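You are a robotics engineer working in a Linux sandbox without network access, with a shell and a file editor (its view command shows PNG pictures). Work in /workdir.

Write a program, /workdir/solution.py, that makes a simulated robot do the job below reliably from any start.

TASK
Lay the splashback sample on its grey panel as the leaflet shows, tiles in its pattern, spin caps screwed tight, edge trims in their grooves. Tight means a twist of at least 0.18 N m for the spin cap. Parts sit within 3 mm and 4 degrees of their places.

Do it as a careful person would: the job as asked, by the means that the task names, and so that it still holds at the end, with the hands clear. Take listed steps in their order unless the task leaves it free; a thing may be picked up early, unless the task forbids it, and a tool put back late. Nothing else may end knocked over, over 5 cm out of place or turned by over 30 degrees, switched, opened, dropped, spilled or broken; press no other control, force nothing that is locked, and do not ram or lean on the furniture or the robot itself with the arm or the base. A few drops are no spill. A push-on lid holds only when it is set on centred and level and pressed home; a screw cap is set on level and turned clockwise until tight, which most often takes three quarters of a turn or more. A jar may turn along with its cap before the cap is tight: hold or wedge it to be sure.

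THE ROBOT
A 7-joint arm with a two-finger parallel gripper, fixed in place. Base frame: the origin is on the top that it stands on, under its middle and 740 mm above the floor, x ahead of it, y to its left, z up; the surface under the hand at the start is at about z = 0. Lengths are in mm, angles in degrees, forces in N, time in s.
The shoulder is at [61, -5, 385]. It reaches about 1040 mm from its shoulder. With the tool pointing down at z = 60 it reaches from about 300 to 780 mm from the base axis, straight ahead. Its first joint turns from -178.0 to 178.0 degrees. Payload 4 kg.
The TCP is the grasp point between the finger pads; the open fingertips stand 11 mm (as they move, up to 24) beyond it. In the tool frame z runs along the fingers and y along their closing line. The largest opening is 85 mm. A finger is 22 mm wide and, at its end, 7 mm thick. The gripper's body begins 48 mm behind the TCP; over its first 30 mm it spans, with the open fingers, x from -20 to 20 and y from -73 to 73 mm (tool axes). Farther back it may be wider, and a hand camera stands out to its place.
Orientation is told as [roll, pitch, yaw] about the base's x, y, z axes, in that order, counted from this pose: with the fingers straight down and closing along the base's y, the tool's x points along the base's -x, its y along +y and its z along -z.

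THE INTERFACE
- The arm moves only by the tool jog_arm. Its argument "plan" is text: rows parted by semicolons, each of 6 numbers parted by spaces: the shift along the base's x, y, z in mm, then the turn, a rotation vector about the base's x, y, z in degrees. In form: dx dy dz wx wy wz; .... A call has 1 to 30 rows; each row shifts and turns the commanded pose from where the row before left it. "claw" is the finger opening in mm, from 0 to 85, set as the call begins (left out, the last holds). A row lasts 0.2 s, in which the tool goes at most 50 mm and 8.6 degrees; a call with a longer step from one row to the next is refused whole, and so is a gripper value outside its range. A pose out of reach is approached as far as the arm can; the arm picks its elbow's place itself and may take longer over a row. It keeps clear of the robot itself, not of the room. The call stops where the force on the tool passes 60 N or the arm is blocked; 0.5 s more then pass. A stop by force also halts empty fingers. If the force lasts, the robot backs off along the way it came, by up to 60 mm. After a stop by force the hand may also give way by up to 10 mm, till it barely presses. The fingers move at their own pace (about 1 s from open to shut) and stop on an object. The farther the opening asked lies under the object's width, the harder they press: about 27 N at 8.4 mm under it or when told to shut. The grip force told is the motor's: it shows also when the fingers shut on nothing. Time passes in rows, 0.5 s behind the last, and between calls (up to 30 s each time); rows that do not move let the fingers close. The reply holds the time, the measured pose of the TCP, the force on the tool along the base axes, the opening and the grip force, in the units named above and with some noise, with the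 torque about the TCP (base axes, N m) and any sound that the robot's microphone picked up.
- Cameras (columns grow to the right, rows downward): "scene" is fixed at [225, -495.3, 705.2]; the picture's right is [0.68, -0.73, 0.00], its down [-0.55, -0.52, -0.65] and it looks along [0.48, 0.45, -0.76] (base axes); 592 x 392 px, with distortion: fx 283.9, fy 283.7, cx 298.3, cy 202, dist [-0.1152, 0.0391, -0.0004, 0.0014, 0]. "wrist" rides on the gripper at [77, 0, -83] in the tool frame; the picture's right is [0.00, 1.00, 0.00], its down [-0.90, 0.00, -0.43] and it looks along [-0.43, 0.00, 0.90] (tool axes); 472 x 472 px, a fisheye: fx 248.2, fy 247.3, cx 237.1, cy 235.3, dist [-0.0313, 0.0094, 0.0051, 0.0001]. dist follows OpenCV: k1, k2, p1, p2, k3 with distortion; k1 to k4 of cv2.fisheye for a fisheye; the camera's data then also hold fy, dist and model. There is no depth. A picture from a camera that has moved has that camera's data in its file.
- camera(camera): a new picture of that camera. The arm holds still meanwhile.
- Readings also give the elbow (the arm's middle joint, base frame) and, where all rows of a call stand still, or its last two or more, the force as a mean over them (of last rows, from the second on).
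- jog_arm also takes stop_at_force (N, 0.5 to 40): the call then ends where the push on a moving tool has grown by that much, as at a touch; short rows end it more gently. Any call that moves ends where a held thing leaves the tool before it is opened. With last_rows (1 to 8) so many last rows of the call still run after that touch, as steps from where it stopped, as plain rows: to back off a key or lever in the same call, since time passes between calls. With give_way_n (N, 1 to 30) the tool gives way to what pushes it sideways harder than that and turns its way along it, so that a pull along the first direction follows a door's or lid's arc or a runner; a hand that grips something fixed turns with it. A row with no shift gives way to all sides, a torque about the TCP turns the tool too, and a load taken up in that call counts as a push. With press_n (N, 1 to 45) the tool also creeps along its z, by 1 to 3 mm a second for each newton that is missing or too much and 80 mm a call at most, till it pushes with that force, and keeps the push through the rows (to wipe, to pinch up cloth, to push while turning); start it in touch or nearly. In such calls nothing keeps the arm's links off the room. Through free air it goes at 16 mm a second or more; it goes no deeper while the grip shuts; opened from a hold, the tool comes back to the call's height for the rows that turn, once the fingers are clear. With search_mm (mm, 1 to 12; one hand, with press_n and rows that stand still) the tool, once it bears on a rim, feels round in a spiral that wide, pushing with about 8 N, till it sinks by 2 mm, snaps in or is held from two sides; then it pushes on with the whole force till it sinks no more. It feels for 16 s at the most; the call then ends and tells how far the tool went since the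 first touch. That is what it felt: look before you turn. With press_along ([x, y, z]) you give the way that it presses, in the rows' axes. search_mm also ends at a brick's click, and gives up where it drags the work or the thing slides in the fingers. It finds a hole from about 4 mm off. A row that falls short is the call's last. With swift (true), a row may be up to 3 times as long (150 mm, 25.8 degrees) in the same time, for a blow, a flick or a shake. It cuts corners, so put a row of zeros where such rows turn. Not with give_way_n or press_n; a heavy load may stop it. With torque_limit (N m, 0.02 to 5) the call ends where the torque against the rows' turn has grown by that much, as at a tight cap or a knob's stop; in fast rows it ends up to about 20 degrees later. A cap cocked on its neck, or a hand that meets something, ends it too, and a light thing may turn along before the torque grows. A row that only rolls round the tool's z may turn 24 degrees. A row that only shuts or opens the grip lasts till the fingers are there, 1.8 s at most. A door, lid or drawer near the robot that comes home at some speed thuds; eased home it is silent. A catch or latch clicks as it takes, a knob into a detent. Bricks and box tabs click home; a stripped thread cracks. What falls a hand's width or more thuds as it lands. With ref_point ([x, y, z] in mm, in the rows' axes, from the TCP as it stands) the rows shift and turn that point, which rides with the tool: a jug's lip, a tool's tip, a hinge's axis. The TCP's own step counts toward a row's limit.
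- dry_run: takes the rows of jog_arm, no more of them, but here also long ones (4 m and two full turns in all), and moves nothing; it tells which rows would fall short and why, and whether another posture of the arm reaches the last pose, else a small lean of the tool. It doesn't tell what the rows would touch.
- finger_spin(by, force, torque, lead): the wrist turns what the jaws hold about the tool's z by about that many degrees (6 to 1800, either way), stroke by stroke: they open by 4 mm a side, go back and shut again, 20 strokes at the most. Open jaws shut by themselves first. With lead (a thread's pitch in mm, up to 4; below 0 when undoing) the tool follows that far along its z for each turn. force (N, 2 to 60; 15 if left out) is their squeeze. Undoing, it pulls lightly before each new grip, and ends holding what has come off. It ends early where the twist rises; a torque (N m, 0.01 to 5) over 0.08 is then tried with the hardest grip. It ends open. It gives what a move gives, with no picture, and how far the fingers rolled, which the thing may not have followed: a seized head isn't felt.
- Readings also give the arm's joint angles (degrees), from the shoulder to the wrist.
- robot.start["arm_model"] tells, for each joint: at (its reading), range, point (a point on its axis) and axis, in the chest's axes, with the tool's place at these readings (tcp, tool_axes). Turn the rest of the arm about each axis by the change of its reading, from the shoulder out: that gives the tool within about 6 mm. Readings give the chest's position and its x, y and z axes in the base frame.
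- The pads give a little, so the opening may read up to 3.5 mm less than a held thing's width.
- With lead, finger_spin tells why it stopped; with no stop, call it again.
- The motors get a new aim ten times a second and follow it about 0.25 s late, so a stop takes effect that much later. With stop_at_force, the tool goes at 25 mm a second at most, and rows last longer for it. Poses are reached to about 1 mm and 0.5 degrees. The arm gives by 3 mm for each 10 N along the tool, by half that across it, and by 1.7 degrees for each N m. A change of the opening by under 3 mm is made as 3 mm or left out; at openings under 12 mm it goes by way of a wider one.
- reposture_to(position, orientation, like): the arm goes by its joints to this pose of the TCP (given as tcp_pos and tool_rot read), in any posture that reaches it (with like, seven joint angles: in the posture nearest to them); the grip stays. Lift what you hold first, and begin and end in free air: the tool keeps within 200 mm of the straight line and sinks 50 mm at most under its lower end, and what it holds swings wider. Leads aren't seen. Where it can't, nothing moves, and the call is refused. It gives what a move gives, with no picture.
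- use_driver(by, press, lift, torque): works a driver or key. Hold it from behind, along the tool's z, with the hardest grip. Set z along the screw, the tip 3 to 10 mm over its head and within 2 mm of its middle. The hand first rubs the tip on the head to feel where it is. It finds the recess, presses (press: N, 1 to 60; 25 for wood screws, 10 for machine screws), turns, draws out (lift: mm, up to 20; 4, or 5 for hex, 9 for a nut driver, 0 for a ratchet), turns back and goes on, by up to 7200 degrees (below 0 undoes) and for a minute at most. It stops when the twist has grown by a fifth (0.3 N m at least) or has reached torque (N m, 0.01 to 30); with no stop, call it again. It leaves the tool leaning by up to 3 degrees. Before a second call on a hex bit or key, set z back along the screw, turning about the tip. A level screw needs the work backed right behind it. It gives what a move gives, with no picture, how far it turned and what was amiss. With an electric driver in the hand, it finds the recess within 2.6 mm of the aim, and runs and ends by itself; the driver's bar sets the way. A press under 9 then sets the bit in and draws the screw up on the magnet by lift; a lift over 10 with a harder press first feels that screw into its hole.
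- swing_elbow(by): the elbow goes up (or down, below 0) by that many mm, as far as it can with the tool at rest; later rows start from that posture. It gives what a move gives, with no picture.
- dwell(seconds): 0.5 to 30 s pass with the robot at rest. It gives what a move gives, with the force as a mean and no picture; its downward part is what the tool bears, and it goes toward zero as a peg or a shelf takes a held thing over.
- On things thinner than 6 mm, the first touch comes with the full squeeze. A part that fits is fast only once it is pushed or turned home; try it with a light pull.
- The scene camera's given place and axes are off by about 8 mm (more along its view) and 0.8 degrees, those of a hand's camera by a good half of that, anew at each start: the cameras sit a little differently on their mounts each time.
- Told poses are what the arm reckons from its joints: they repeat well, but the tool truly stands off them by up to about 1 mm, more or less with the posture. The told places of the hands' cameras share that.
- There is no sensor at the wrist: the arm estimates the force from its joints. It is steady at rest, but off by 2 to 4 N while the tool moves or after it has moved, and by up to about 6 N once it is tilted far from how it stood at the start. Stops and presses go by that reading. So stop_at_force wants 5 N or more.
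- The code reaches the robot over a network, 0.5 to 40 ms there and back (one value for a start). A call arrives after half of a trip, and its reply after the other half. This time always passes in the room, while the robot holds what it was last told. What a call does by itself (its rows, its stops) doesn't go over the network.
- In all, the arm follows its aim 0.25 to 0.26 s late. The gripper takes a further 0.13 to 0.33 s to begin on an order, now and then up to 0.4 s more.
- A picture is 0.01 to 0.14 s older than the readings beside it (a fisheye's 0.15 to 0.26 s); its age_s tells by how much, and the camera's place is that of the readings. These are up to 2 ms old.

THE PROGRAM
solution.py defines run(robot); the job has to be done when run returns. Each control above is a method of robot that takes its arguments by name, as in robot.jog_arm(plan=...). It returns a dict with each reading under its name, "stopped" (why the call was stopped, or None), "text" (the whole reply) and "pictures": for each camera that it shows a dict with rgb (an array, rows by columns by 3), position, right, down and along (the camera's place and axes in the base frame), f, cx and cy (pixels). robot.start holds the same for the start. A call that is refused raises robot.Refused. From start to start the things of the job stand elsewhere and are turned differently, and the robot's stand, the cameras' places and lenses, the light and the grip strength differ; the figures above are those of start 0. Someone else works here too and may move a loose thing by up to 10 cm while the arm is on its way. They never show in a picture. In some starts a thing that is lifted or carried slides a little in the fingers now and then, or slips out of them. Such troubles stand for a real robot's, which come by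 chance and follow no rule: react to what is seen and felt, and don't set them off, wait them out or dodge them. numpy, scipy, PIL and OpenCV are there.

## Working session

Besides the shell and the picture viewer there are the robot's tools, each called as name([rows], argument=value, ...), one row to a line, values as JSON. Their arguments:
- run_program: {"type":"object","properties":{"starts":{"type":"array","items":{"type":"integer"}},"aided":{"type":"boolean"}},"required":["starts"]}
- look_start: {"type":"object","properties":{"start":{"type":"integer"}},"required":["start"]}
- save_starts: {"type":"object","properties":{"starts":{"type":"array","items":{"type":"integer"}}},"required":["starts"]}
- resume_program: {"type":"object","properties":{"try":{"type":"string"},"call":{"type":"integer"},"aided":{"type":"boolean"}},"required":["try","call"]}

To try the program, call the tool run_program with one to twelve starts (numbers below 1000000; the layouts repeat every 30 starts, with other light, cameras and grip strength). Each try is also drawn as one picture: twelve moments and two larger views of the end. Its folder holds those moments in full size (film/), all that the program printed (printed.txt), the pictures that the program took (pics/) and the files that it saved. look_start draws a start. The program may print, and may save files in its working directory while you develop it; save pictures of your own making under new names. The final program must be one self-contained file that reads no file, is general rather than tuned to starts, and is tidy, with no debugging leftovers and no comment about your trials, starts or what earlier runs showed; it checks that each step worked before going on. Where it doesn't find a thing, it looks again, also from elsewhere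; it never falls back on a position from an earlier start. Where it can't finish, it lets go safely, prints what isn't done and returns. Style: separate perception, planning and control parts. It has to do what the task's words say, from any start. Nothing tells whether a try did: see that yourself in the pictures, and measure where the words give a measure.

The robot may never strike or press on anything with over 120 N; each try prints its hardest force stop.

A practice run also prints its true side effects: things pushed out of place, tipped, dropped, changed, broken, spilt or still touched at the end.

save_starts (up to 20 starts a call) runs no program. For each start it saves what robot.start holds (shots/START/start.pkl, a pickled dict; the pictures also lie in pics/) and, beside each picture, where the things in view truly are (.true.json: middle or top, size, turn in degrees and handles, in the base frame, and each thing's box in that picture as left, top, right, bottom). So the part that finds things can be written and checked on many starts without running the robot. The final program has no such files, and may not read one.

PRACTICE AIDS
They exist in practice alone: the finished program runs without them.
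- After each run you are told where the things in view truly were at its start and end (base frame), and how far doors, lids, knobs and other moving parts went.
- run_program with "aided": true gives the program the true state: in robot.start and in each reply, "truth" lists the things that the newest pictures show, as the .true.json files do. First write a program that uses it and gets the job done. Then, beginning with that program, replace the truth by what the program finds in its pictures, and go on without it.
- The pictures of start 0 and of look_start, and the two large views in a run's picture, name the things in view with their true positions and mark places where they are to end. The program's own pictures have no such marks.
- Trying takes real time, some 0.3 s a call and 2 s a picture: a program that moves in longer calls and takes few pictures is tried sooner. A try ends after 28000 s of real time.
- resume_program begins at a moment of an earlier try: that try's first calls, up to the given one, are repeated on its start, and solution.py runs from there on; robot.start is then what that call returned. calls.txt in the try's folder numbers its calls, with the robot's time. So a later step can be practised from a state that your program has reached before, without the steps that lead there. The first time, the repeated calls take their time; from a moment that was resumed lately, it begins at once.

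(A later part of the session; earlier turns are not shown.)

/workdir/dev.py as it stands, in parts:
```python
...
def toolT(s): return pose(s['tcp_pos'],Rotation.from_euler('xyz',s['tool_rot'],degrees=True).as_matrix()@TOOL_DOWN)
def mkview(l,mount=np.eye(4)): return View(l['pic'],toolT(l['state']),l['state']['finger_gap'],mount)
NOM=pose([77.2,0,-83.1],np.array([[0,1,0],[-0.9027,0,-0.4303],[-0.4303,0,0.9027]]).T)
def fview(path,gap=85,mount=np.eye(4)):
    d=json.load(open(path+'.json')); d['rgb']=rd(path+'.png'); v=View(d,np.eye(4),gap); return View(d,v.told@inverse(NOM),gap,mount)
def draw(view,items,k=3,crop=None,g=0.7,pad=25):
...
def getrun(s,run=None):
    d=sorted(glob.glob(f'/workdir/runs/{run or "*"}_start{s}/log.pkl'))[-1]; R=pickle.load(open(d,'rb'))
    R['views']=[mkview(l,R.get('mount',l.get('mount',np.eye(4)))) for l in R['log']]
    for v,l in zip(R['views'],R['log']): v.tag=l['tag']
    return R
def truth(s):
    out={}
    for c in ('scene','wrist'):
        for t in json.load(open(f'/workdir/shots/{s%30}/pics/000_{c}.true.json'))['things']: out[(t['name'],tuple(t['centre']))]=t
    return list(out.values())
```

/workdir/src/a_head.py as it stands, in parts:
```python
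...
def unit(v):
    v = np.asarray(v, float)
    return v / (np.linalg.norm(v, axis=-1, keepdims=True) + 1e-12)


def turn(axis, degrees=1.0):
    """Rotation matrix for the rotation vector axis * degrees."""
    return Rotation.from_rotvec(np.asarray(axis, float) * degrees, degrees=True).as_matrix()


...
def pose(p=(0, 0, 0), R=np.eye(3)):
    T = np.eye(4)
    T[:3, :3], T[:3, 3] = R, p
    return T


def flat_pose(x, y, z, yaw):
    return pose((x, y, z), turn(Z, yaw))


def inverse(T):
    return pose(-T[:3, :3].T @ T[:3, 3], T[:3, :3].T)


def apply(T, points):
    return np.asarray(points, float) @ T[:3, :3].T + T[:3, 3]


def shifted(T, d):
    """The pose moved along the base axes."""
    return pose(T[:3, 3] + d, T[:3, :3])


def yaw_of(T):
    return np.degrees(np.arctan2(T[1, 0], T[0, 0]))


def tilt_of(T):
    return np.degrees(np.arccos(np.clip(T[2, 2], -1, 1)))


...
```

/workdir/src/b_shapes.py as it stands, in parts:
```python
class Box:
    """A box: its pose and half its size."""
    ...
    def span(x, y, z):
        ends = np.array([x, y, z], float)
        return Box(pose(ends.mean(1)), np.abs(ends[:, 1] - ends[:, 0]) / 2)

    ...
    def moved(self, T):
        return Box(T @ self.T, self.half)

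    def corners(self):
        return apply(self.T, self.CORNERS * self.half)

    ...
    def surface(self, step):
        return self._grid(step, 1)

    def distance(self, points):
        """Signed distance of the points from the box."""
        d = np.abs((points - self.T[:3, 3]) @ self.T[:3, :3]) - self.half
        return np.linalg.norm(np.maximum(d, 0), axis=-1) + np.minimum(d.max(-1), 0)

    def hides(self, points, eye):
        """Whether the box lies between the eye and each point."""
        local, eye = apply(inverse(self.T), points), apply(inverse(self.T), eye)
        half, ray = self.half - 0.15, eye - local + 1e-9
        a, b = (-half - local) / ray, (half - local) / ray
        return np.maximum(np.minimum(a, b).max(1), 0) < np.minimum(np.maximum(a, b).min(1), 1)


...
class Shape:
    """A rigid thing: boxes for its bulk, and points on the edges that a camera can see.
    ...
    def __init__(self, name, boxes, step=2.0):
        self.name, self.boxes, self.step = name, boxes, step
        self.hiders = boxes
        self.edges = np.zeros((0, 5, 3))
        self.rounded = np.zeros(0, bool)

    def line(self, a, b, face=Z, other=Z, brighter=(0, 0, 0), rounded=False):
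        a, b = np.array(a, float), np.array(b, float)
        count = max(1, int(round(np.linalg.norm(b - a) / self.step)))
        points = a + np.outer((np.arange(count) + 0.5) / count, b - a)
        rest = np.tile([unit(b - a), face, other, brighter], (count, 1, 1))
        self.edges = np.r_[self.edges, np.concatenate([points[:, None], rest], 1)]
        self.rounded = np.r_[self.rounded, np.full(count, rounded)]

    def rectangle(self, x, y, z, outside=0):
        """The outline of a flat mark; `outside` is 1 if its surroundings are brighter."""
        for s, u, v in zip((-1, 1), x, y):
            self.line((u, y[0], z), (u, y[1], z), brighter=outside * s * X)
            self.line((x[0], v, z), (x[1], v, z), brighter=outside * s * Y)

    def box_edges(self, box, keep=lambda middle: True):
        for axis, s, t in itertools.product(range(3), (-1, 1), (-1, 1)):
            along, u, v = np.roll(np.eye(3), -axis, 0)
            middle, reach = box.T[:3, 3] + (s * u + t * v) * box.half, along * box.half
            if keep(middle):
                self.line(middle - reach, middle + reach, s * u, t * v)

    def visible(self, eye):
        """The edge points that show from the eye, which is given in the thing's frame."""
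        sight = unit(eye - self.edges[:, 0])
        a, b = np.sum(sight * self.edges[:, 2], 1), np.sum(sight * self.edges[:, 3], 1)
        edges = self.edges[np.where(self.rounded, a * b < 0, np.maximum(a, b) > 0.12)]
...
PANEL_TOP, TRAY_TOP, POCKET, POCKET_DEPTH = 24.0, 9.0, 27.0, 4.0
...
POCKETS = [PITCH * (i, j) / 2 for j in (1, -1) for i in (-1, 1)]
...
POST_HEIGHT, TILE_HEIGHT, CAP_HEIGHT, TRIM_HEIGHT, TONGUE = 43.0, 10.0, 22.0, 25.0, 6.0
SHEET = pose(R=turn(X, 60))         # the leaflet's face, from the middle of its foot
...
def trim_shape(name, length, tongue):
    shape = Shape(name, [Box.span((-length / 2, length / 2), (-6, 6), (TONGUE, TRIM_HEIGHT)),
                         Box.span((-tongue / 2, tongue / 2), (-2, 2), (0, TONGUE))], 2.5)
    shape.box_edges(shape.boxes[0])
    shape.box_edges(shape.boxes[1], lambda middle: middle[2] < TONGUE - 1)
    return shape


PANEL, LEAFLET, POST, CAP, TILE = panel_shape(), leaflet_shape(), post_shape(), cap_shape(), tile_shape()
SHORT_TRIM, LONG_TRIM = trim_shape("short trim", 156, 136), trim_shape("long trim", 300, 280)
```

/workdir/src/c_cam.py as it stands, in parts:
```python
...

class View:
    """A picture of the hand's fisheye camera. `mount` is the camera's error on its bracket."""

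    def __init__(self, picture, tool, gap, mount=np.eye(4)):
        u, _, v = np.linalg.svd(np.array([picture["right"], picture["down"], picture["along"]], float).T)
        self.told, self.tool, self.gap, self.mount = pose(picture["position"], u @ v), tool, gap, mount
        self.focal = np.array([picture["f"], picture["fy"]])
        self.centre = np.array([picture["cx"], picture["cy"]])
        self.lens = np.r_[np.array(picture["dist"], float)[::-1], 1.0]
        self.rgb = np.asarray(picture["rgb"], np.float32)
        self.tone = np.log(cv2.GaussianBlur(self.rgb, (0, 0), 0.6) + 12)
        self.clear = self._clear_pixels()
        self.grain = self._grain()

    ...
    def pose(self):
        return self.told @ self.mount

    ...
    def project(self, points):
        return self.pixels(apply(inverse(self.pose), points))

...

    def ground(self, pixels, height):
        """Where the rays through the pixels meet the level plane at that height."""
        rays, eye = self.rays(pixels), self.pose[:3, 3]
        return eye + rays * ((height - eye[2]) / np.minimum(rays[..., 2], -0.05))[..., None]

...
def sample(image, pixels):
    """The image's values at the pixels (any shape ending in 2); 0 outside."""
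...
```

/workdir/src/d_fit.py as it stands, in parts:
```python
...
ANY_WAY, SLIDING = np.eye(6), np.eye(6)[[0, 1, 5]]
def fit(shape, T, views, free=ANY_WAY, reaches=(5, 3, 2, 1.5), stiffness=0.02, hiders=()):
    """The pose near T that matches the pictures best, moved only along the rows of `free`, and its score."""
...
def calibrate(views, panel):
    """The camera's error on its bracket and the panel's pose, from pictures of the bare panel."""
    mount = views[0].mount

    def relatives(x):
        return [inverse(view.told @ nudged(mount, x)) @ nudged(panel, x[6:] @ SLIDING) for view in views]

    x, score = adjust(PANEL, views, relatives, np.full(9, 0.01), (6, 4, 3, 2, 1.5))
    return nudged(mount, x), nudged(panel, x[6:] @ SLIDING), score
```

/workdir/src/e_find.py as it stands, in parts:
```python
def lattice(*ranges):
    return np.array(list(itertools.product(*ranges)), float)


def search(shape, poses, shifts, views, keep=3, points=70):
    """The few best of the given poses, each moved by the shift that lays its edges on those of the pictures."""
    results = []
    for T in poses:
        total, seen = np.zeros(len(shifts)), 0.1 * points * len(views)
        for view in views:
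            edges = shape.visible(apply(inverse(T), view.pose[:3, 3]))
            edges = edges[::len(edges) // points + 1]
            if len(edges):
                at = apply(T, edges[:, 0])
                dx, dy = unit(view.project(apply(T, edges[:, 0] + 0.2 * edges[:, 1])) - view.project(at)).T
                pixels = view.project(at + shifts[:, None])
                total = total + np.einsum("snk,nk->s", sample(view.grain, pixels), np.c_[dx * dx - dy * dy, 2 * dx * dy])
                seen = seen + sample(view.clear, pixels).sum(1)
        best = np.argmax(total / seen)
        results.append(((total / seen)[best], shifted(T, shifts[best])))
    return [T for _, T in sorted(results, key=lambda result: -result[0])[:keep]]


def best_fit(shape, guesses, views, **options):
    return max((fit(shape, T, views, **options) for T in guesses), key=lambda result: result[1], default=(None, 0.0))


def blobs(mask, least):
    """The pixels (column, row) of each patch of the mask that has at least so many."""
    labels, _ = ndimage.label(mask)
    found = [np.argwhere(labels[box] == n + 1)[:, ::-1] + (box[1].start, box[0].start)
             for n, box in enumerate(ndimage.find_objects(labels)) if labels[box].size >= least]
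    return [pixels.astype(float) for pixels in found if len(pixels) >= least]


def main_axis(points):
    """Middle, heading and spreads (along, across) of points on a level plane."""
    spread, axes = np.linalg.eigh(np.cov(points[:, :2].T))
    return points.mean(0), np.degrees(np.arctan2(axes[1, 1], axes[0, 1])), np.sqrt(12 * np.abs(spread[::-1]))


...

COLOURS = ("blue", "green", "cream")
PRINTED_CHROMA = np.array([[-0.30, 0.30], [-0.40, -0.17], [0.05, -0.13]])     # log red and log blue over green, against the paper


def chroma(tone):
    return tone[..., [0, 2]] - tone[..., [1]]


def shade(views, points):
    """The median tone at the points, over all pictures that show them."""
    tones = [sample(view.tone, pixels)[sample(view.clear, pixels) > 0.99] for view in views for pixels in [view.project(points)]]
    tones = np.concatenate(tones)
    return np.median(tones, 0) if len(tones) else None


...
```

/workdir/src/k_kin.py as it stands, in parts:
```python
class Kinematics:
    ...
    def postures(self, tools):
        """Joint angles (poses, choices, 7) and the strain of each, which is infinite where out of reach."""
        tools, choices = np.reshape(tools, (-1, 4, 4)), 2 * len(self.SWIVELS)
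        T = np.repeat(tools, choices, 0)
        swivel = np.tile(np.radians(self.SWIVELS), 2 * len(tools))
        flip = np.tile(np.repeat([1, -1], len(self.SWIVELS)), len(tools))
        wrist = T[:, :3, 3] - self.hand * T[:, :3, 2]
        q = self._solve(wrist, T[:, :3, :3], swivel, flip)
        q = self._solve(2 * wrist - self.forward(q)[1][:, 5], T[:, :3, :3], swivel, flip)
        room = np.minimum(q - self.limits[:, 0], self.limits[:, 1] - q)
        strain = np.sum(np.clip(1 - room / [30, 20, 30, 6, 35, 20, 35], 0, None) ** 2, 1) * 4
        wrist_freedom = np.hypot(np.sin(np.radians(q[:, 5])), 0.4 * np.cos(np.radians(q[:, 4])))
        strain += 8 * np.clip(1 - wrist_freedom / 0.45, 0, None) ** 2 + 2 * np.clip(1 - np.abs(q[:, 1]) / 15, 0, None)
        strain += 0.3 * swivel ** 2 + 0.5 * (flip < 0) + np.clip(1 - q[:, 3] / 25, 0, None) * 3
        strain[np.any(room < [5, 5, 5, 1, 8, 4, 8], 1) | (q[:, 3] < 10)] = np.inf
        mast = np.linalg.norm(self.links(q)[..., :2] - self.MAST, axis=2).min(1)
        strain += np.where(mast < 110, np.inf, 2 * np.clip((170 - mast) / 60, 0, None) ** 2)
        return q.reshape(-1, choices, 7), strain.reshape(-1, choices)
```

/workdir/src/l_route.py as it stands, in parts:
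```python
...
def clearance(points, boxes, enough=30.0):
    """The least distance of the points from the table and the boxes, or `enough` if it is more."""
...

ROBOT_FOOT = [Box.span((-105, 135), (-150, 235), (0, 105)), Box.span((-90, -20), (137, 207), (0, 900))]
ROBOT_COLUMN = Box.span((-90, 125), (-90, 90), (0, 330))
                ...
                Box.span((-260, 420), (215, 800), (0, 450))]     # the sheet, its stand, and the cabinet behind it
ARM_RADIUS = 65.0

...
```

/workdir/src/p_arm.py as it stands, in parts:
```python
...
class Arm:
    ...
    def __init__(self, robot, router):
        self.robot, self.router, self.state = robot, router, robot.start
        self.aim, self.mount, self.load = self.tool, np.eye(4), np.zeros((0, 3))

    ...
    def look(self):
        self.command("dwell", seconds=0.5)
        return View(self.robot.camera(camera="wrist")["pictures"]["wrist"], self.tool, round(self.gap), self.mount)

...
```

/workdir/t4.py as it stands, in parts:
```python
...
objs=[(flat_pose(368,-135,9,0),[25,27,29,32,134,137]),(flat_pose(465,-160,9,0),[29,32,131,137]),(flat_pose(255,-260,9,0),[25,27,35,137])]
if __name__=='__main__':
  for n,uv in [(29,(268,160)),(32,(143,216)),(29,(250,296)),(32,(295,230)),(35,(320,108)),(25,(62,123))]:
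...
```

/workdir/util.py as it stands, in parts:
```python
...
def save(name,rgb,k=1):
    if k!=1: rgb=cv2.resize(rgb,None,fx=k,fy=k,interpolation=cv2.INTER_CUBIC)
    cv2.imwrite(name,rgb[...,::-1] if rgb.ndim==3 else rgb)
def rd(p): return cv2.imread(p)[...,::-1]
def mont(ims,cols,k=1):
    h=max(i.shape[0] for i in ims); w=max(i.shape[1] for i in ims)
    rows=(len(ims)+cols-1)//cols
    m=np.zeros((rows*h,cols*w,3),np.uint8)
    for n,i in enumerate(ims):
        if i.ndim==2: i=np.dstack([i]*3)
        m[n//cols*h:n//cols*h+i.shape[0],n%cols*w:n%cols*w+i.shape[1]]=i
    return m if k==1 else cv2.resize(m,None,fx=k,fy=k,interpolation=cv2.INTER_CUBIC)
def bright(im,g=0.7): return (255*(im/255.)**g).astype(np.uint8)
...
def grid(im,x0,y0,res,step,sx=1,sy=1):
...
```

View /workdir/v/a.png

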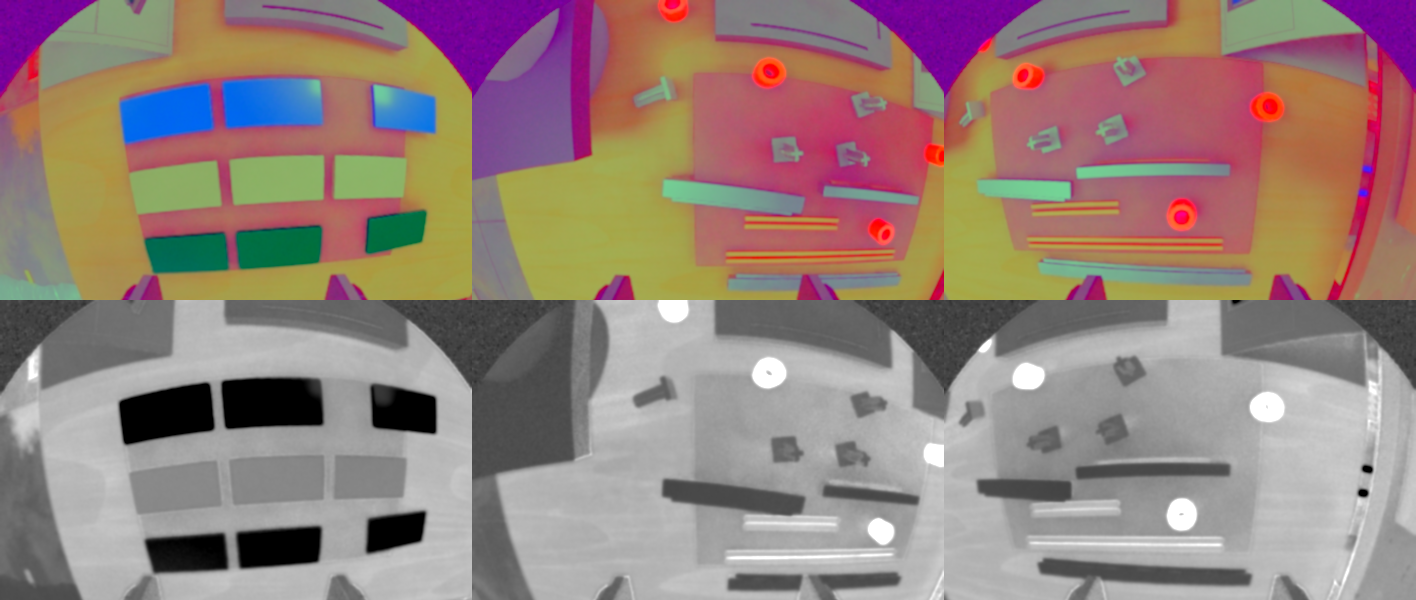

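```bash
cd /workdir && cat >> dev.py <<'E'
def mosaic(V,T,x,y,res):
    a,b=np.meshgrid(np.arange(x[0],x[1],res),np.arange(y[1],y[0],-res)); P=apply(T,np.stack([a,b,0*a],-1)); out=np.zeros(a.shape+(3,),np.uint8); best=np.full(a.shape,1e9)
    for v in V:
        px=v.project(P).astype(np.float32); d=np.linalg.norm(P-v.pose[:3,3],axis=-1)+1e6*(cv2.remap(v.clear,px,None,cv2.INTER_LINEAR)<0.99); m=d<best; best[m]=d[m]
        out[m]=np.clip(cv2.remap(v.rgb,px,None,cv2.INTER_CUBIC),0,255)[m]
    return out
E
cat > t2.py <<'E'
from dev import *
ims=[]
for s in (1,20,26):
    R=getrun(s); V=[v for v in R['views'] if v.tag=='survey']
    ims.append(grid(bright(mosaic(V,shifted(R['leaflet'],Z*9),(-620,660),(-560,120),1.6)),-620,120,1.6,100,1,-1))
save('v/a.png',mont(ims,2))
E
python3 t2.py
```

```text
(no output)
```

View /workdir/v/a.png

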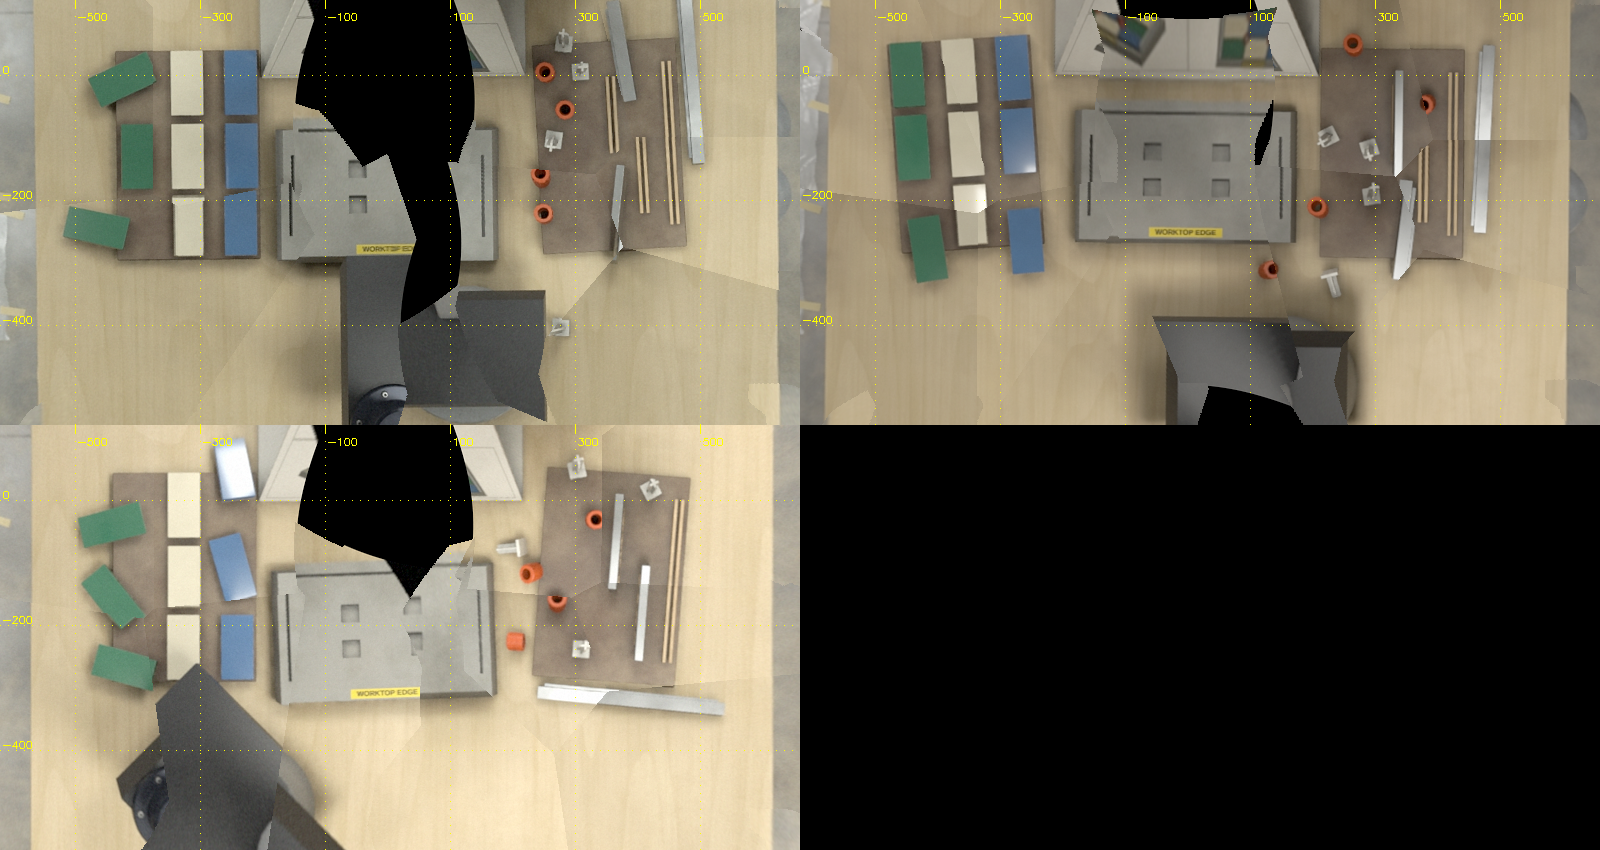

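```bash
cd /workdir && cat > t2.py <<'E'
from dev import *
def tray(w=115,l=168):
    s=Shape('tray',[Box.span((-w,w),(-l,l),(-9,0))],4.); s.box_edges(s.boxes[0],lambda m:m[2]>-1); return s
ims=[]
for s in (1,20,26):
    R=getrun(s); V=[v for v in R['views'] if v.tag=='survey']; L=R['leaflet']
    for cx in (-330,345):
        S=tray(); g=search(S,[L@flat_pose(cx,-125,9,y) for y in range(-10,11,1)],lattice(range(-60,61,4),range(-60,61,4),[0])@L[:3,:3].T,V)
        T,sc=best_fit(S,g,V,free=SLIDING); P=dict(w=115,l=168)
        for key,r in dict(w=np.arange(112,118,.5),l=np.arange(164,172,.5)).items():
            ss=[fit(tray(**{**P,key:v}),T,V,SLIDING)[1] for v in r]; P[key]=r[int(np.argmax(ss))]
        T,sc=fit(tray(**P),T,V,SLIDING); rel=inverse(L)@T; print(s,P,sc,rel[:2,3],yaw_of(rel))
    if s!=26: ims.append(grid(bright(mosaic(V,shifted(T,Z*5),(-20,130),(-150,150),0.4)),-20,150,0.4,20,1,-1))
    C=[v for v in R['views'] if v.tag=='cal']
    for name,mk,r in [('sw',lambda v:[((x-v/2,x+v/2),(-68,68)) for x in (-161,161)],np.arange(4,5.6,.2)),('sl',lambda v:[((x-2.3,x+2.3),(-v/2,v/2)) for x in (-161,161)],np.arange(135,140,.5)),('ll',lambda v:[((-v/2,v/2),(83.7,88.3))],np.arange(279,285,.5)),('pk',lambda v:[((x-v/2,x+v/2),(y-v/2,y+v/2)) for x,y in POCKETS],np.arange(26,28,.2))]:
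        ss=[]
        for v in r:
            S=Shape('',[],0.5)
            for a,b in mk(v): S.rectangle(a,b,0,1)
            ss.append(fit(S,R['panel'],C,np.eye(6)[:2],(2,1.5))[1])
        print(name,r[int(np.argmax(ss))].round(1),end=' ')
    print()
R=getrun(20); V=[v for v in R['views'] if v.tag=='survey']
for i,uv in [(4,(206,32)),(5,(325,83)),(7,(101,158)),(7,(119,154))]: print([V[i].ground(np.array(uv,float),z).round() for z in (80,100)])
save('v/a.png',mont(ims,2))
E
python3 t2.py
```

```text
1 {'w': np.float64(113.5), 'l': np.float64(167.5)} 0.5905710546813739 [-320.86 -127.49] 0.7172809935067778
1 {'w': np.float64(115.0), 'l': np.float64(167.5)} 0.6335994944812013 [ 353.79 -112.54] 3.1903499221421403
sw 4.4 sl 137.0 ll 281.5 pk 27.2 
20 {'w': np.float64(114.5), 'l': np.float64(168.0)} 0.5387548439963142 [-355.2  -109.92] 4.144438706017657
20 {'w': np.float64(114.5), 'l': np.float64(167.0)} 0.5857175028735891 [ 326.89 -124.73] -0.6069572020805787
sw 4.0 sl 136.5 ll 281.0 pk 27.2 
26 {'w': np.float64(114.5), 'l': np.float64(167.5)} 0.44821408333330837 [-324.93 -122.99] 0.06746168356038605
26 {'w': np.float64(114.5), 'l': np.float64(167.5)} 0.72205121395542 [ 357.07 -121.73] -4.378239943418234
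sw 4.0 sl 136.5 ll 281.5 pk 27.0 
[array([122., 208.,  80.]), array([119., 217., 100.])]
[array([114., 223.,  80.]), array([119., 216., 100.])]
[array([ 106., -129.,   80.]), array([ 118., -127.,  100.])]
[array([ 125., -128.,   80.]), array([ 135., -126.,  100.])]
```

View /workdir/v/a.png

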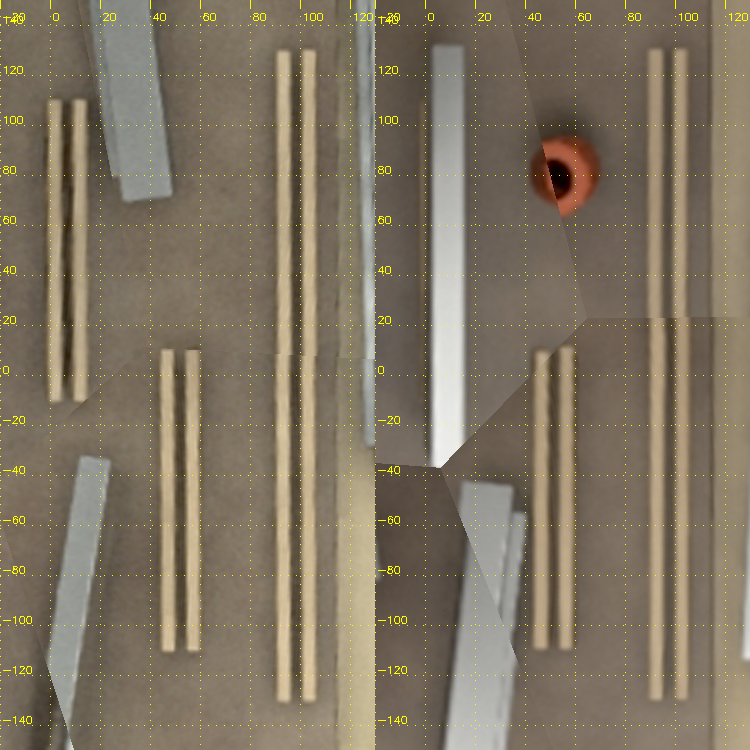

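```bash
cd /workdir && python3 - <<'E'
s=open('src/b_shapes.py').read()
s=s.replace('''    def corners(self):''','''    def grown(self, margin):
        return Box(self.T, self.half + margin)

    def corners(self):''')
s=s.replace('''        self.rounded = np.zeros(0, bool)
''','''        self.rounded = np.zeros(0, bool)
        self.beyond = np.zeros((0, 3))      # points just off its ends, where its colour must stop

    @functools.cached_property
    def points(self):
        return np.concatenate([box.surface(5.0) for box in self.boxes])

    @functools.cached_property
    def middle(self):
        return (self.points.min(0) + self.points.max(0)) / 2

    def skin(self, T):
        """Points well inside the faces that look up when the thing lies at the pose T."""
        axis = np.argmax(np.abs(T[2, :3]))
        points = []
        for box in self.boxes:
            inner = Box(box.T, np.maximum(box.half - 2.5, 0.01)).surface(max(4.0, box.half.max() / 6))
            up = box.T[:3, :3].T @ np.eye(3)[axis] * np.sign(T[2, axis])
            height = inner @ T[2, :3]
            points.append(inner[height > height.max() - 6] + 2 * box.T[:3, :3] @ up)
        return apply(T, np.concatenate(points))

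    def resting(self, R, x, y, floor):
        """The pose in which it is turned by R, with its middle over (x, y) and its lowest point on the floor."""
        middle = R @ self.middle
        return pose((x - middle[0], y - middle[1], floor - np.min(self.points @ R[2])), R)
''')
s=s.replace('''    shape.box_edges(shape.boxes[1], lambda middle: middle[2] < TONGUE - 1)
    return shape
''','''    shape.box_edges(shape.boxes[1], lambda middle: middle[2] < TONGUE - 1)
    shape.beyond = np.array([(s * (length / 2 + d), 0, 20) for s in (-1, 1) for d in (7, 12, 17)])
    return shape


def tray_shape(racks):
    shape = Shape("tray", [Box.span((-114.5, 114.5), (-167.5, 167.5), (0, TRAY_TOP))], 4.0)
    shape.box_edges(shape.boxes[0], lambda middle: middle[2] > TRAY_TOP - 1)
    shape.boxes += [Box.span((x - 7.5, x + 7.5), y, (TRAY_TOP, TRAY_TOP + 7.5)) for x, y in racks]
    return shape
''')
s+='''TILE_TRAY, PARTS_TRAY = tray_shape([]), tray_shape([(7, (-10, 110)), (52, (-110, 10)), (97, (-130, 130))])
'''
s=s.replace("height = inner @ T[2, :3]\n            points.append(inner[height > height.max() - 6] + 2 * box.T[:3, :3] @ up)","height = inner @ up\n            points.append(inner[height > height.max() - 0.1] + 2 * up)").replace("""        axis = np.argmax(np.abs(T[2, :3]))
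        points = []""","""        axis = np.argmax(np.abs(T[2, :3]))
        up, points = np.eye(3)[axis] * np.sign(T[2, axis]), []""").replace("            up = box.T[:3, :3].T @ np.eye(3)[axis] * np.sign(T[2, axis])\n","")
open('src/b_shapes.py','w').write(s)

s=open('src/c_cam.py').read()
s=s.replace('''class View:
    """A picture of the hand's fisheye camera. `mount` is the camera's error on its bracket."""

    def __init__(self, picture, tool, gap, mount=np.eye(4)):''','''PAINTS = {"grey": (-0.01, 0.01), "cream": (0.03, -0.085), "wood": (0.10, -0.17), "brown": (0.12, -0.07),
          "blue": (-0.33, 0.33), "green": (-0.45, -0.16), "red": (0.70, -0.30)}     # chroma against the grey panel


def chroma(tone):
    """Log red and log blue over green."""
    return tone[..., [0, 2]] - tone[..., [1]]


class Optics:
    """What is learnt about the hand's camera: its error on its bracket, and the chroma that it gives to grey."""

    def __init__(self):
        self.mount, self.grey = np.eye(4), np.zeros(2)


class View:
    """A picture of the hand's fisheye camera."""

    def __init__(self, picture, tool, gap, optics):''')
s=s.replace("self.told, self.tool, self.gap, self.mount = pose(picture[\"position\"], u @ v), tool, gap, mount","self.told, self.tool, self.gap, self.optics = pose(picture[\"position\"], u @ v), tool, gap, optics")
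s=s.replace("return self.told @ self.mount","return self.told @ self.optics.mount")
s=s.replace('''    def ground(self''','''    def shows(self, points):
        """For each point, whether it is in the picture and not behind the hand."""
        return sample(self.clear, self.project(points)) > 0.99

    @functools.cached_property
    def paints(self):
        """For each paint a mask of the pixels whose colour is nearest to it."""
        tone = cv2.GaussianBlur(self.tone, (0, 0), 0.9)
        nearest = np.linalg.norm((chroma(tone) - self.optics.grey)[:, :, None] - list(PAINTS.values()), axis=3).argmin(2)
        masks = {paint: np.float32(nearest == k) * self.clear for k, paint in enumerate(PAINTS)}
        usual = np.median(tone[self.clear > 0, 1])
        masks["grey"] *= tone[..., 1] > usual - 0.6
        masks["cream"] *= tone[..., 1] > usual - 0.25
        return masks

    def ground(self''')
open('src/c_cam.py','w').write(s)
s=open('src/d_fit.py').read()
s=s.replace("mount = views[0].mount","mount = views[0].optics.mount")
open('src/d_fit.py','w').write(s)
s=open('src/e_find.py').read()
s=s.replace('''def chroma(tone):
    return tone[..., [0, 2]] - tone[..., [1]]


''','')
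s=s.replace("# log red and log blue over green, against the paper","# against the paper")
s=s.replace("tones = [sample(view.tone, pixels)[sample(view.clear, pixels) > 0.99] for view in views for pixels in [view.project(points)]]\n    tones = np.concatenate(tones)","tones = np.concatenate([sample(view.tone, view.project(points))[view.shows(points)] for view in views])")
a=s.index("def search("); b=s.index("def best_fit")
s=s[:a]+'''def painted(shape, T, shifts, views, paint):
    """For each shift, the share of the shape's upper faces that shows the paint, less what shows it beyond its ends."""
    def share(points):
        pixels = [view.project(points + shifts[:, None]) for view in views]
        return sum(sample(view.paints[paint], at).sum(1) for view, at in zip(views, pixels)) \\
            / (1 + sum(sample(view.clear, at).sum(1) for view, at in zip(views, pixels)))

    return share(shape.skin(T)) - (0.3 * share(apply(T, shape.beyond)) if len(shape.beyond) else 0)


def search(shape, poses, shifts, views, keep=3, paint=None, points=60):
    """The few best of the given poses, each moved by the shift that lays its edges on those of the pictures."""
    results = []
    for T in poses:
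        colour = painted(shape, T, shifts, views, paint) if paint else np.zeros(len(shifts))
        likely = colour >= colour.max() - 0.25
        total, seen = np.zeros(np.sum(likely)), 0.1 * points * len(views)
        for view in views:
            edges = shape.visible(apply(inverse(T), view.pose[:3, 3]))
            edges = edges[::len(edges) // points + 1]
            if len(edges):
                at = apply(T, edges[:, 0])
                dx, dy = unit(view.project(apply(T, edges[:, 0] + 0.2 * edges[:, 1])) - view.project(at)).T
                pixels = view.project(at + shifts[likely, None])
                total = total + np.einsum("snk,nk->s", sample(view.grain, pixels), np.c_[dx * dx - dy * dy, 2 * dx * dy])
                seen = seen + sample(view.clear, pixels).sum(1)
        merit = total / seen + 0.7 * colour[likely]
        results.append((merit.max(), shifted(T, shifts[likely][merit.argmax()])))
    return [T for _, T in sorted(results, key=lambda result: -result[0])[:keep]]


'''+s[b:]
s=s.replace('''COLOURS = (''','''def find_tray(shape, views, leaflet, side):
    """The pose of the tray on that side (-1 is left) of the leaflet, and its score."""
    poses = [leaflet @ flat_pose(340 * side, -120, 0, yaw) for yaw in range(-12, 13)]
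    shifts = lattice(range(-72, 73, 4), range(-72, 73, 4), [0]) @ leaflet[:3, :3].T
    views = facing(views, poses[0][:3, 3], 4)
    return best_fit(shape, search(shape, poses, shifts, views), views, free=SLIDING)


COLOURS = (''')
s=s.replace('''def best_fit(''','''def facing(views, point, count):
    """The nearest few pictures that show the point."""
    around = point + lattice((-12, 12), (-12, 12), [0])
    return sorted((view for view in views if view.shows(around).all()), key=lambda view: np.linalg.norm(view.pose[:3, 3] - point))[:count]


def best_fit(''')
open('src/e_find.py','w').write(s)

s=open('src/l_route.py').read()
a=s.index("ROBOT_FOOT ="); b=s.index("ARM_RADIUS")
s=s[:a]+s[b:]
open('src/l_route.py','w').write(s)
s=open('src/p_arm.py').read()
s=s.replace("self.aim, self.mount, self.load = self.tool, np.eye(4), np.zeros((0, 3))","self.aim, self.optics, self.load = self.tool, Optics(), np.zeros((0, 3))").replace("round(self.gap), self.mount)","round(self.gap), self.optics)")
open('src/p_arm.py','w').write(s)
s=open('src/k_kin.py').read()
s=s.replace("strain += 0.3 * swivel ** 2 + 0.5 * (flip < 0)","strain += 1.3 * np.abs(swivel) + 0.5 * (flip < 0)")
open('src/k_kin.py','w').write(s)
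s=open('dev.py').read()
s=s.replace("def mkview(l,mount=np.eye(4)): return View(l['pic'],toolT(l['state']),l['state']['finger_gap'],mount)","def mkview(l,o): return View(l['pic'],toolT(l['state']),round(min(85,l['state']['finger_gap'])),o)")
s=s.replace("d['rgb']=rd(path+'.png'); v=View(d,np.eye(4),gap); return View(d,v.told@inverse(NOM),gap,mount)","d['rgb']=rd(path+'.png'); o=Optics(); o.mount=mount; v=View(d,np.eye(4),gap,o); return View(d,v.told@inverse(NOM),gap,o)")
s=s.replace("    R['views']=[mkview(l,R.get('mount',l.get('mount',np.eye(4)))) for l in R['log']]\n","    o=R['optics']=Optics(); o.mount=R.get('mount',np.eye(4)); R['views']=[mkview(l,o) for l in R['log']]\n")
s=s.replace("v.tag=l['tag']\n","v.tag=l['tag']\n    if 'grey' in R: o.grey=R['grey']\n    elif 'panel' in R: o.grey=chroma(shade([v for v in R['views'] if v.tag=='cal'],apply(R['panel'],lattice(range(-140,141,10),range(-70,71,10),[0]))))\n")
open('dev.py','w').write(s)
E
cat > src/f_room.py <<'E'


KIT = {"blue": (TILE, "blue", 3), "green": (TILE, "green", 3), "cream": (TILE, "cream", 3), "cap": (CAP, "red", 4),
       "long trim": (LONG_TRIM, "grey", 1), "short trim": (SHORT_TRIM, "grey", 2), "post": (POST, "grey", 4)}
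ROBOT_STAND = [Box.span((-100, 123), (-131, 220), (76, 103)), Box.span((-105, 105), (-105, 105), (0, 76)),
               Box.span((-90, -20), (137, 207), (0, 900)), Box.span((-85, 115), (-85, 85), (0, 330))]
LEAFLET_SHEET = Box.span((-218, 218), (0, 310), (-25, 1)).moved(SHEET)
FURNITURE = [LEAFLET_SHEET, Box.span((-218, 218), (60, 240), (0, 105)), Box.span((-260, 420), (215, 800), (0, 450))]
BEHIND_ROBOT = Box.span((-1500, 1500), (-1500, -680), (0, 1500))
BENCH = Box.span((-565, 620), (-600, 195), (-50, 80))      # these four in the leaflet's frame
SURE = 0.30        # the score from which a fit counts as the thing


class Part:
    """A part of the kit and where it is. `slot` is the place in the sample that it fills, if it does."""

    def __init__(self, kind, T, score):
        self.kind, self.T, self.score, self.slot = kind, T, score, None
        self.shape, self.paint, _ = KIT[kind]

    @property
    def middle(self):
        return apply(self.T, self.shape.middle)

    def boxes(self):
        return [box.moved(self.T) for box in self.shape.boxes]


class Room:
    """What is known of the things around the robot."""

    def __init__(self):
        self.panel = self.leaflet = None
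        self.trays, self.parts = [], []
        self.unexplored = 275.0         # below this height there may be things that are not known yet

    def furniture(self):
        return [] if self.leaflet is None else [box.moved(self.leaflet) for box in FURNITURE]

    def floors(self):
        things = self.trays + ([] if self.panel is None else [(PANEL, self.panel)])
        return [box.moved(T) for shape, T in things for box in shape.boxes]

    def part_boxes(self, but=None):
        return [box for part in self.parts if part is not but for box in part.boxes()]

    def obstacles(self, but=None):
        unknown = [] if self.leaflet is None else [BEHIND_ROBOT.moved(self.leaflet)]
        if self.unexplored:
            unknown.append(Box.span((-2000, 2000), (-2000, 2000), (0, self.unexplored)))
        return ROBOT_STAND + self.furniture() + self.floors() + self.part_boxes(but) + unknown

    def levels(self, point, reach):
        """The heights of what a thing near the point may rest on."""
        placed = [box for part in self.parts if part.slot and part.shape is TILE for box in part.boxes()]
        boxes = [box for box in self.floors() + placed if box.distance(np.r_[point[:2], box.T[2, 3]]) < reach]
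        covered = any(box.distance(np.r_[point[:2], box.high[2]]) < 0.01 and box.grown((-reach, -reach, 1)).distance(np.r_[point[:2], box.high[2]]) < 0 for box in boxes)
        return sorted({round(box.high[2]) for box in boxes} | (set() if covered else {0}))

    def missing(self, kind):
        return KIT[kind][2] - sum(part.kind == kind for part in self.parts)

    def hiders(self, point, but=None, reach=60):
        near = [box for box in self.part_boxes(but) if box.distance(point) < reach]
        return near + ROBOT_STAND[:1] + self.furniture()[:1]


def attitudes(shape, heading):
    """The ways in which a part may be turned: first the usual ones, then the rare ones."""
    def turned(headings, tips, rolls=(0,)):
        return [turn(Z, a) @ turn(X, b) @ turn(Z, c) for a in headings for b in tips for c in rolls]

    if shape is TILE:
        return turned(heading + np.arange(0, 180, 6), [0]), \
            turned(heading + np.arange(0, 180, 10), (-15, 15)) + turned(heading + np.arange(0, 180, 10), (-12, 12), [90])
    if shape is POST:
        return turned(range(0, 90, 10), [0]), \
            turned(range(0, 360, 12), (99, 85)) + turned(range(0, 360, 20), (25, 60), (0, 30, 60))
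    if shape is CAP:
        return turned([0], [0]), turned(range(0, 180, 12), [90]) + turned(range(0, 360, 30), (25, 60))
    return turned(heading + np.arange(-3, 3.1, 1), (0, 90, -90)), turned(heading + np.arange(-6, 6.1, 1.5), (180, 45, -45, 135, -135))


def judge(kind, T, views, room, but=None, free=ANY_WAY, reaches=(5, 3, 2, 1.5)):
    """Fit a part of that kind near the pose T; returns its pose and a score from its edges and its colour."""
    shape, paint, _ = KIT[kind]
    point = apply(T, shape.middle)
    T, score = fit(shape, T, views, free, reaches, hiders=room.hiders(point, but, 60 + np.ptp(shape.points[:, 0]) / 2))
    colour = np.mean(sorted(painted(shape, T, np.zeros((1, 3)), [view], paint)[0] for view in views)[-2:])
    sunk = -min(clearance(apply(T, shape.points), room.part_boxes(but)), 0)
    return T, score * np.clip(colour / 0.8, 0, 1) * np.clip(1.6 - sunk / 4, 0, 1)


def identify(kind, points, views, room):
    """The best pose of a part of that kind that makes a patch of colour, given as points, and its score."""
    shape, paint, _ = KIT[kind]
    middle, heading, (length, _) = main_axis(points)
    views, size = facing(views, middle, 3), np.ptp(shape.points[:, 0])
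    along, across = (max(12, abs(size - length) / 2 + 8) if size > 50 else 12), (21 if shape is TILE else 12)
    levels = np.array(room.levels(middle, size / 2 + 8), float)
    shifts = lattice(np.arange(-along, along + 1, 3), np.arange(-across, across + 1, 3 if shape is TILE else 2), levels) @ turn(Z, heading).T
    best = (None, 0.0)
    for turns in attitudes(shape, heading):
        if views and best[1] < 0.5:
            guesses = search(shape, [shape.resting(R, *middle[:2], 0) for R in turns], shifts, views[:2], 5, paint)
            best = max([best] + [judge(kind, T, views, room) for T in guesses], key=lambda result: result[1])
    return best


def patches(view, paint, room):
    """The patches of a paint that lie on the bench, each as points on the table's plane."""
    mask = view.paints[paint]
    if paint == "grey":
        outline = view.project(PANEL.boxes[0].moved(room.panel).grown(2).outline(10))
        on_panel = cv2.fillConvexPoly(np.zeros(mask.shape, np.uint8), cv2.convexHull(np.round(outline).astype(np.int32)), 1)
        green = view.rgb[..., 1].astype(np.uint8)
        mask = mask * ((on_panel == 0) | (green > 1.13 * cv2.medianBlur(green, 61)))
    eye, found = view.pose[:3, 3], []
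    for pixels in blobs(cv2.morphologyEx(mask, cv2.MORPH_OPEN, np.ones((4, 4), np.uint8)), 40):
        points = view.ground(pixels[::len(pixels) // 400 + 1], 0.0)
        hidden = np.any([box.grown(4).hides(points, eye) for box in ROBOT_STAND + room.furniture()], 0)
        keep = ~hidden & (BENCH.moved(room.leaflet).distance(points) < 0) & (unit(eye - points)[:, 2] > 0.55)
        if keep.mean() > 0.3:
            cut = sample(cv2.erode(view.clear, np.ones((7, 7)), borderValue=0), pixels).min() < 1 or not keep.all()
            found.append((cut, np.linalg.norm(points.mean(0) - eye), points[keep], len(pixels) / len(points), eye))
    return found


def discover(views, room):
    """Add to the room those parts in the pictures that are not known yet."""
    for paint in ("blue", "green", "red", "cream", "grey"):
        kinds = [kind for kind in KIT if KIT[kind][1] == paint]
        if not any(room.missing(kind) for kind in kinds):
            continue
        failed = []
        for *_, points, pixels_each, eye in sorted((p for view in views for p in patches(view, paint, room)), key=lambda p: p[:2]):
            while True:
                near = [box.grown(4) for box in room.part_boxes() if box.distance(points).min() < 70]
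                points = points[~np.any([box.hides(points, eye) for box in near] + [np.zeros(len(points))], 0)]
                area = len(points) * pixels_each * (np.linalg.norm(points.mean(0) - eye) / 248) ** 2 if len(points) > 8 else 0
                if area < (1200 if KIT[kinds[0]][0] is TILE else 220):
                    break
                floor = room.levels(points.mean(0), 1)[-1]
                raised = eye + (points - eye) * (1 - (floor + 16) / eye[2])
                middle, _, (length, _) = main_axis(raised)
                if sum(np.linalg.norm(middle - other) < 15 for other in failed) > 1:
                    break
                fits = [(kind, *identify(kind, raised, views, room)) for kind in kinds
                        if room.missing(kind) and (paint != "grey" or (length > 70) != (kind == "post") or 55 < length < 110)]
                kind, T, score = max(fits, key=lambda result: result[2], default=(None, None, 0))
                if score < SURE:
                    failed.append(middle)
                    break
                room.parts.append(Part(kind, T, score))
E
cat > td.py <<'E'
from dev import *
def build(R):
    room=Room(); room.panel,room.leaflet=R['panel'],R['leaflet']; V=[v for v in R['views'] if v.tag in('survey',)]
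    for sh,side in ((TILE_TRAY,-1),(PARTS_TRAY,1)):
        T,sc=find_tray(sh,V,room.leaflet,side); room.trays.append((sh,T)); room.ts=getattr(room,'ts',[])+[round(sc,2)]
    return room,V
def report(s,room,verbose=True):
    tr=truth(s); out=[]
    for p in room.parts:
        c=[t for t in tr if p.kind.split()[0] in t['name']]; e=''
        if c:
            t=min(c,key=lambda t:np.linalg.norm(t['centre']-p.middle)); d=p.middle-t['centre']; e='err %.1f tilt%d'%(np.linalg.norm(d),t['tilt'])
        if verbose or p.score<0.45 or (c and (np.linalg.norm(d)>2.5 or abs(tilt_of(p.T)-t['tilt'])>4)) or not c and tilt_of(p.T)>4: out.append('   %s %s tilt %.0f sc %.2f %s'%(p.kind,p.middle.round(),tilt_of(p.T),p.score,e))
    print('\n'.join(out))
if __name__=='__main__':
  for s in map(int,sys.argv[1:]):
    R=getrun(s); t=time.time(); room,V=build(R); t1=time.time(); discover(V,room)
    print(s,'trays',room.ts,'%.1fs %.1fs'%(t1-t,time.time()-t1),'missing',{k:room.missing(k) for k in KIT if room.missing(k)}); report(s,room,len(sys.argv)==2)
E
python3 td.py 20; python3 td.py 1 26
```

```text
20 trays [0.54, 0.63] 1.4s 7.8s missing {}
   blue [391. 434.  14.] tilt 4 sc 0.57 err 0.9 tilt0
   blue [228. 420.  11.] tilt 2 sc 0.56 err 3.7 tilt0
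   blue [503. 443.  12.] tilt 4 sc 0.58 err 2.9 tilt0
   green [214. 577.  13.] tilt 1 sc 0.56 err 1.2 tilt0
   green [378. 600.  13.] tilt 2 sc 0.63 err 1.5 tilt0
   green [490. 610.  11.] tilt 1 sc 0.66 err 2.9 tilt0
   cap [ 455. -222.   23.] tilt 1 sc 0.57 
   cap [283. -51.  23.] tilt 1 sc 0.58 
   cap [ 542. -103.   22.] tilt 3 sc 0.66 
   cap [186.  29.   9.] tilt 1 sc 0.64 
   cream [384. 518.  14.] tilt 1 sc 0.65 err 0.5 tilt0
   cream [496. 526.  13.] tilt 1 sc 0.60 err 1.0 tilt0
   cream [270. 509.  15.] tilt 3 sc 0.54 err 1.5 tilt0
   short trim [ 425. -171.   23.] tilt 0 sc 0.61 err 0.5 tilt0
   post [164. -74.  12.] tilt 98 sc 0.59 err 2.6 tilt99
   post [ 383. -129.   32.] tilt 1 sc 0.54 err 1.2 tilt0
   long trim [ 398. -310.    5.] tilt 91 sc 0.70 
   short trim [ 252. -187.   15.] tilt 89 sc 0.68 err 0.6 tilt90
   post [402. -65.  33.] tilt 1 sc 0.63 err 2.0 tilt0
   post [ 303. -132.   32.] tilt 1 sc 0.57 err 2.0 tilt0
1 trays [0.57, 0.64] 1.3s 4.6s missing {}
   green [208. 591.   8.] tilt 3 sc 0.52 err 3.6 tilt6
   long trim [ 454. -358.    6.] tilt 90 sc 0.76 
26 trays [0.46, 0.72] 1.2s 9.6s missing {'blue': 1}
   green [174. 474.   9.] tilt 8 sc 0.50 err 4.7 tilt9
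   green [ 94. 391.  11.] tilt 9 sc 0.51 err 3.0 tilt10
   cap [725. -66.  24.] tilt 3 sc 0.45 
   cap [ 500. -118.   14.] tilt 91 sc 0.54 
   cap [599. -55.  18.] tilt 22 sc 0.54 
   short trim [ 724. -124.   22.] tilt 7 sc 0.62 err 1.1 tilt0
   post [ 564. -198.   34.] tilt 1 sc 0.52 err 2.6 tilt0
   short trim [ 678. -223.   22.] tilt 4 sc 0.80 err 0.8 tilt0
   long trim [ 564. -311.    6.] tilt 90 sc 0.70 
```

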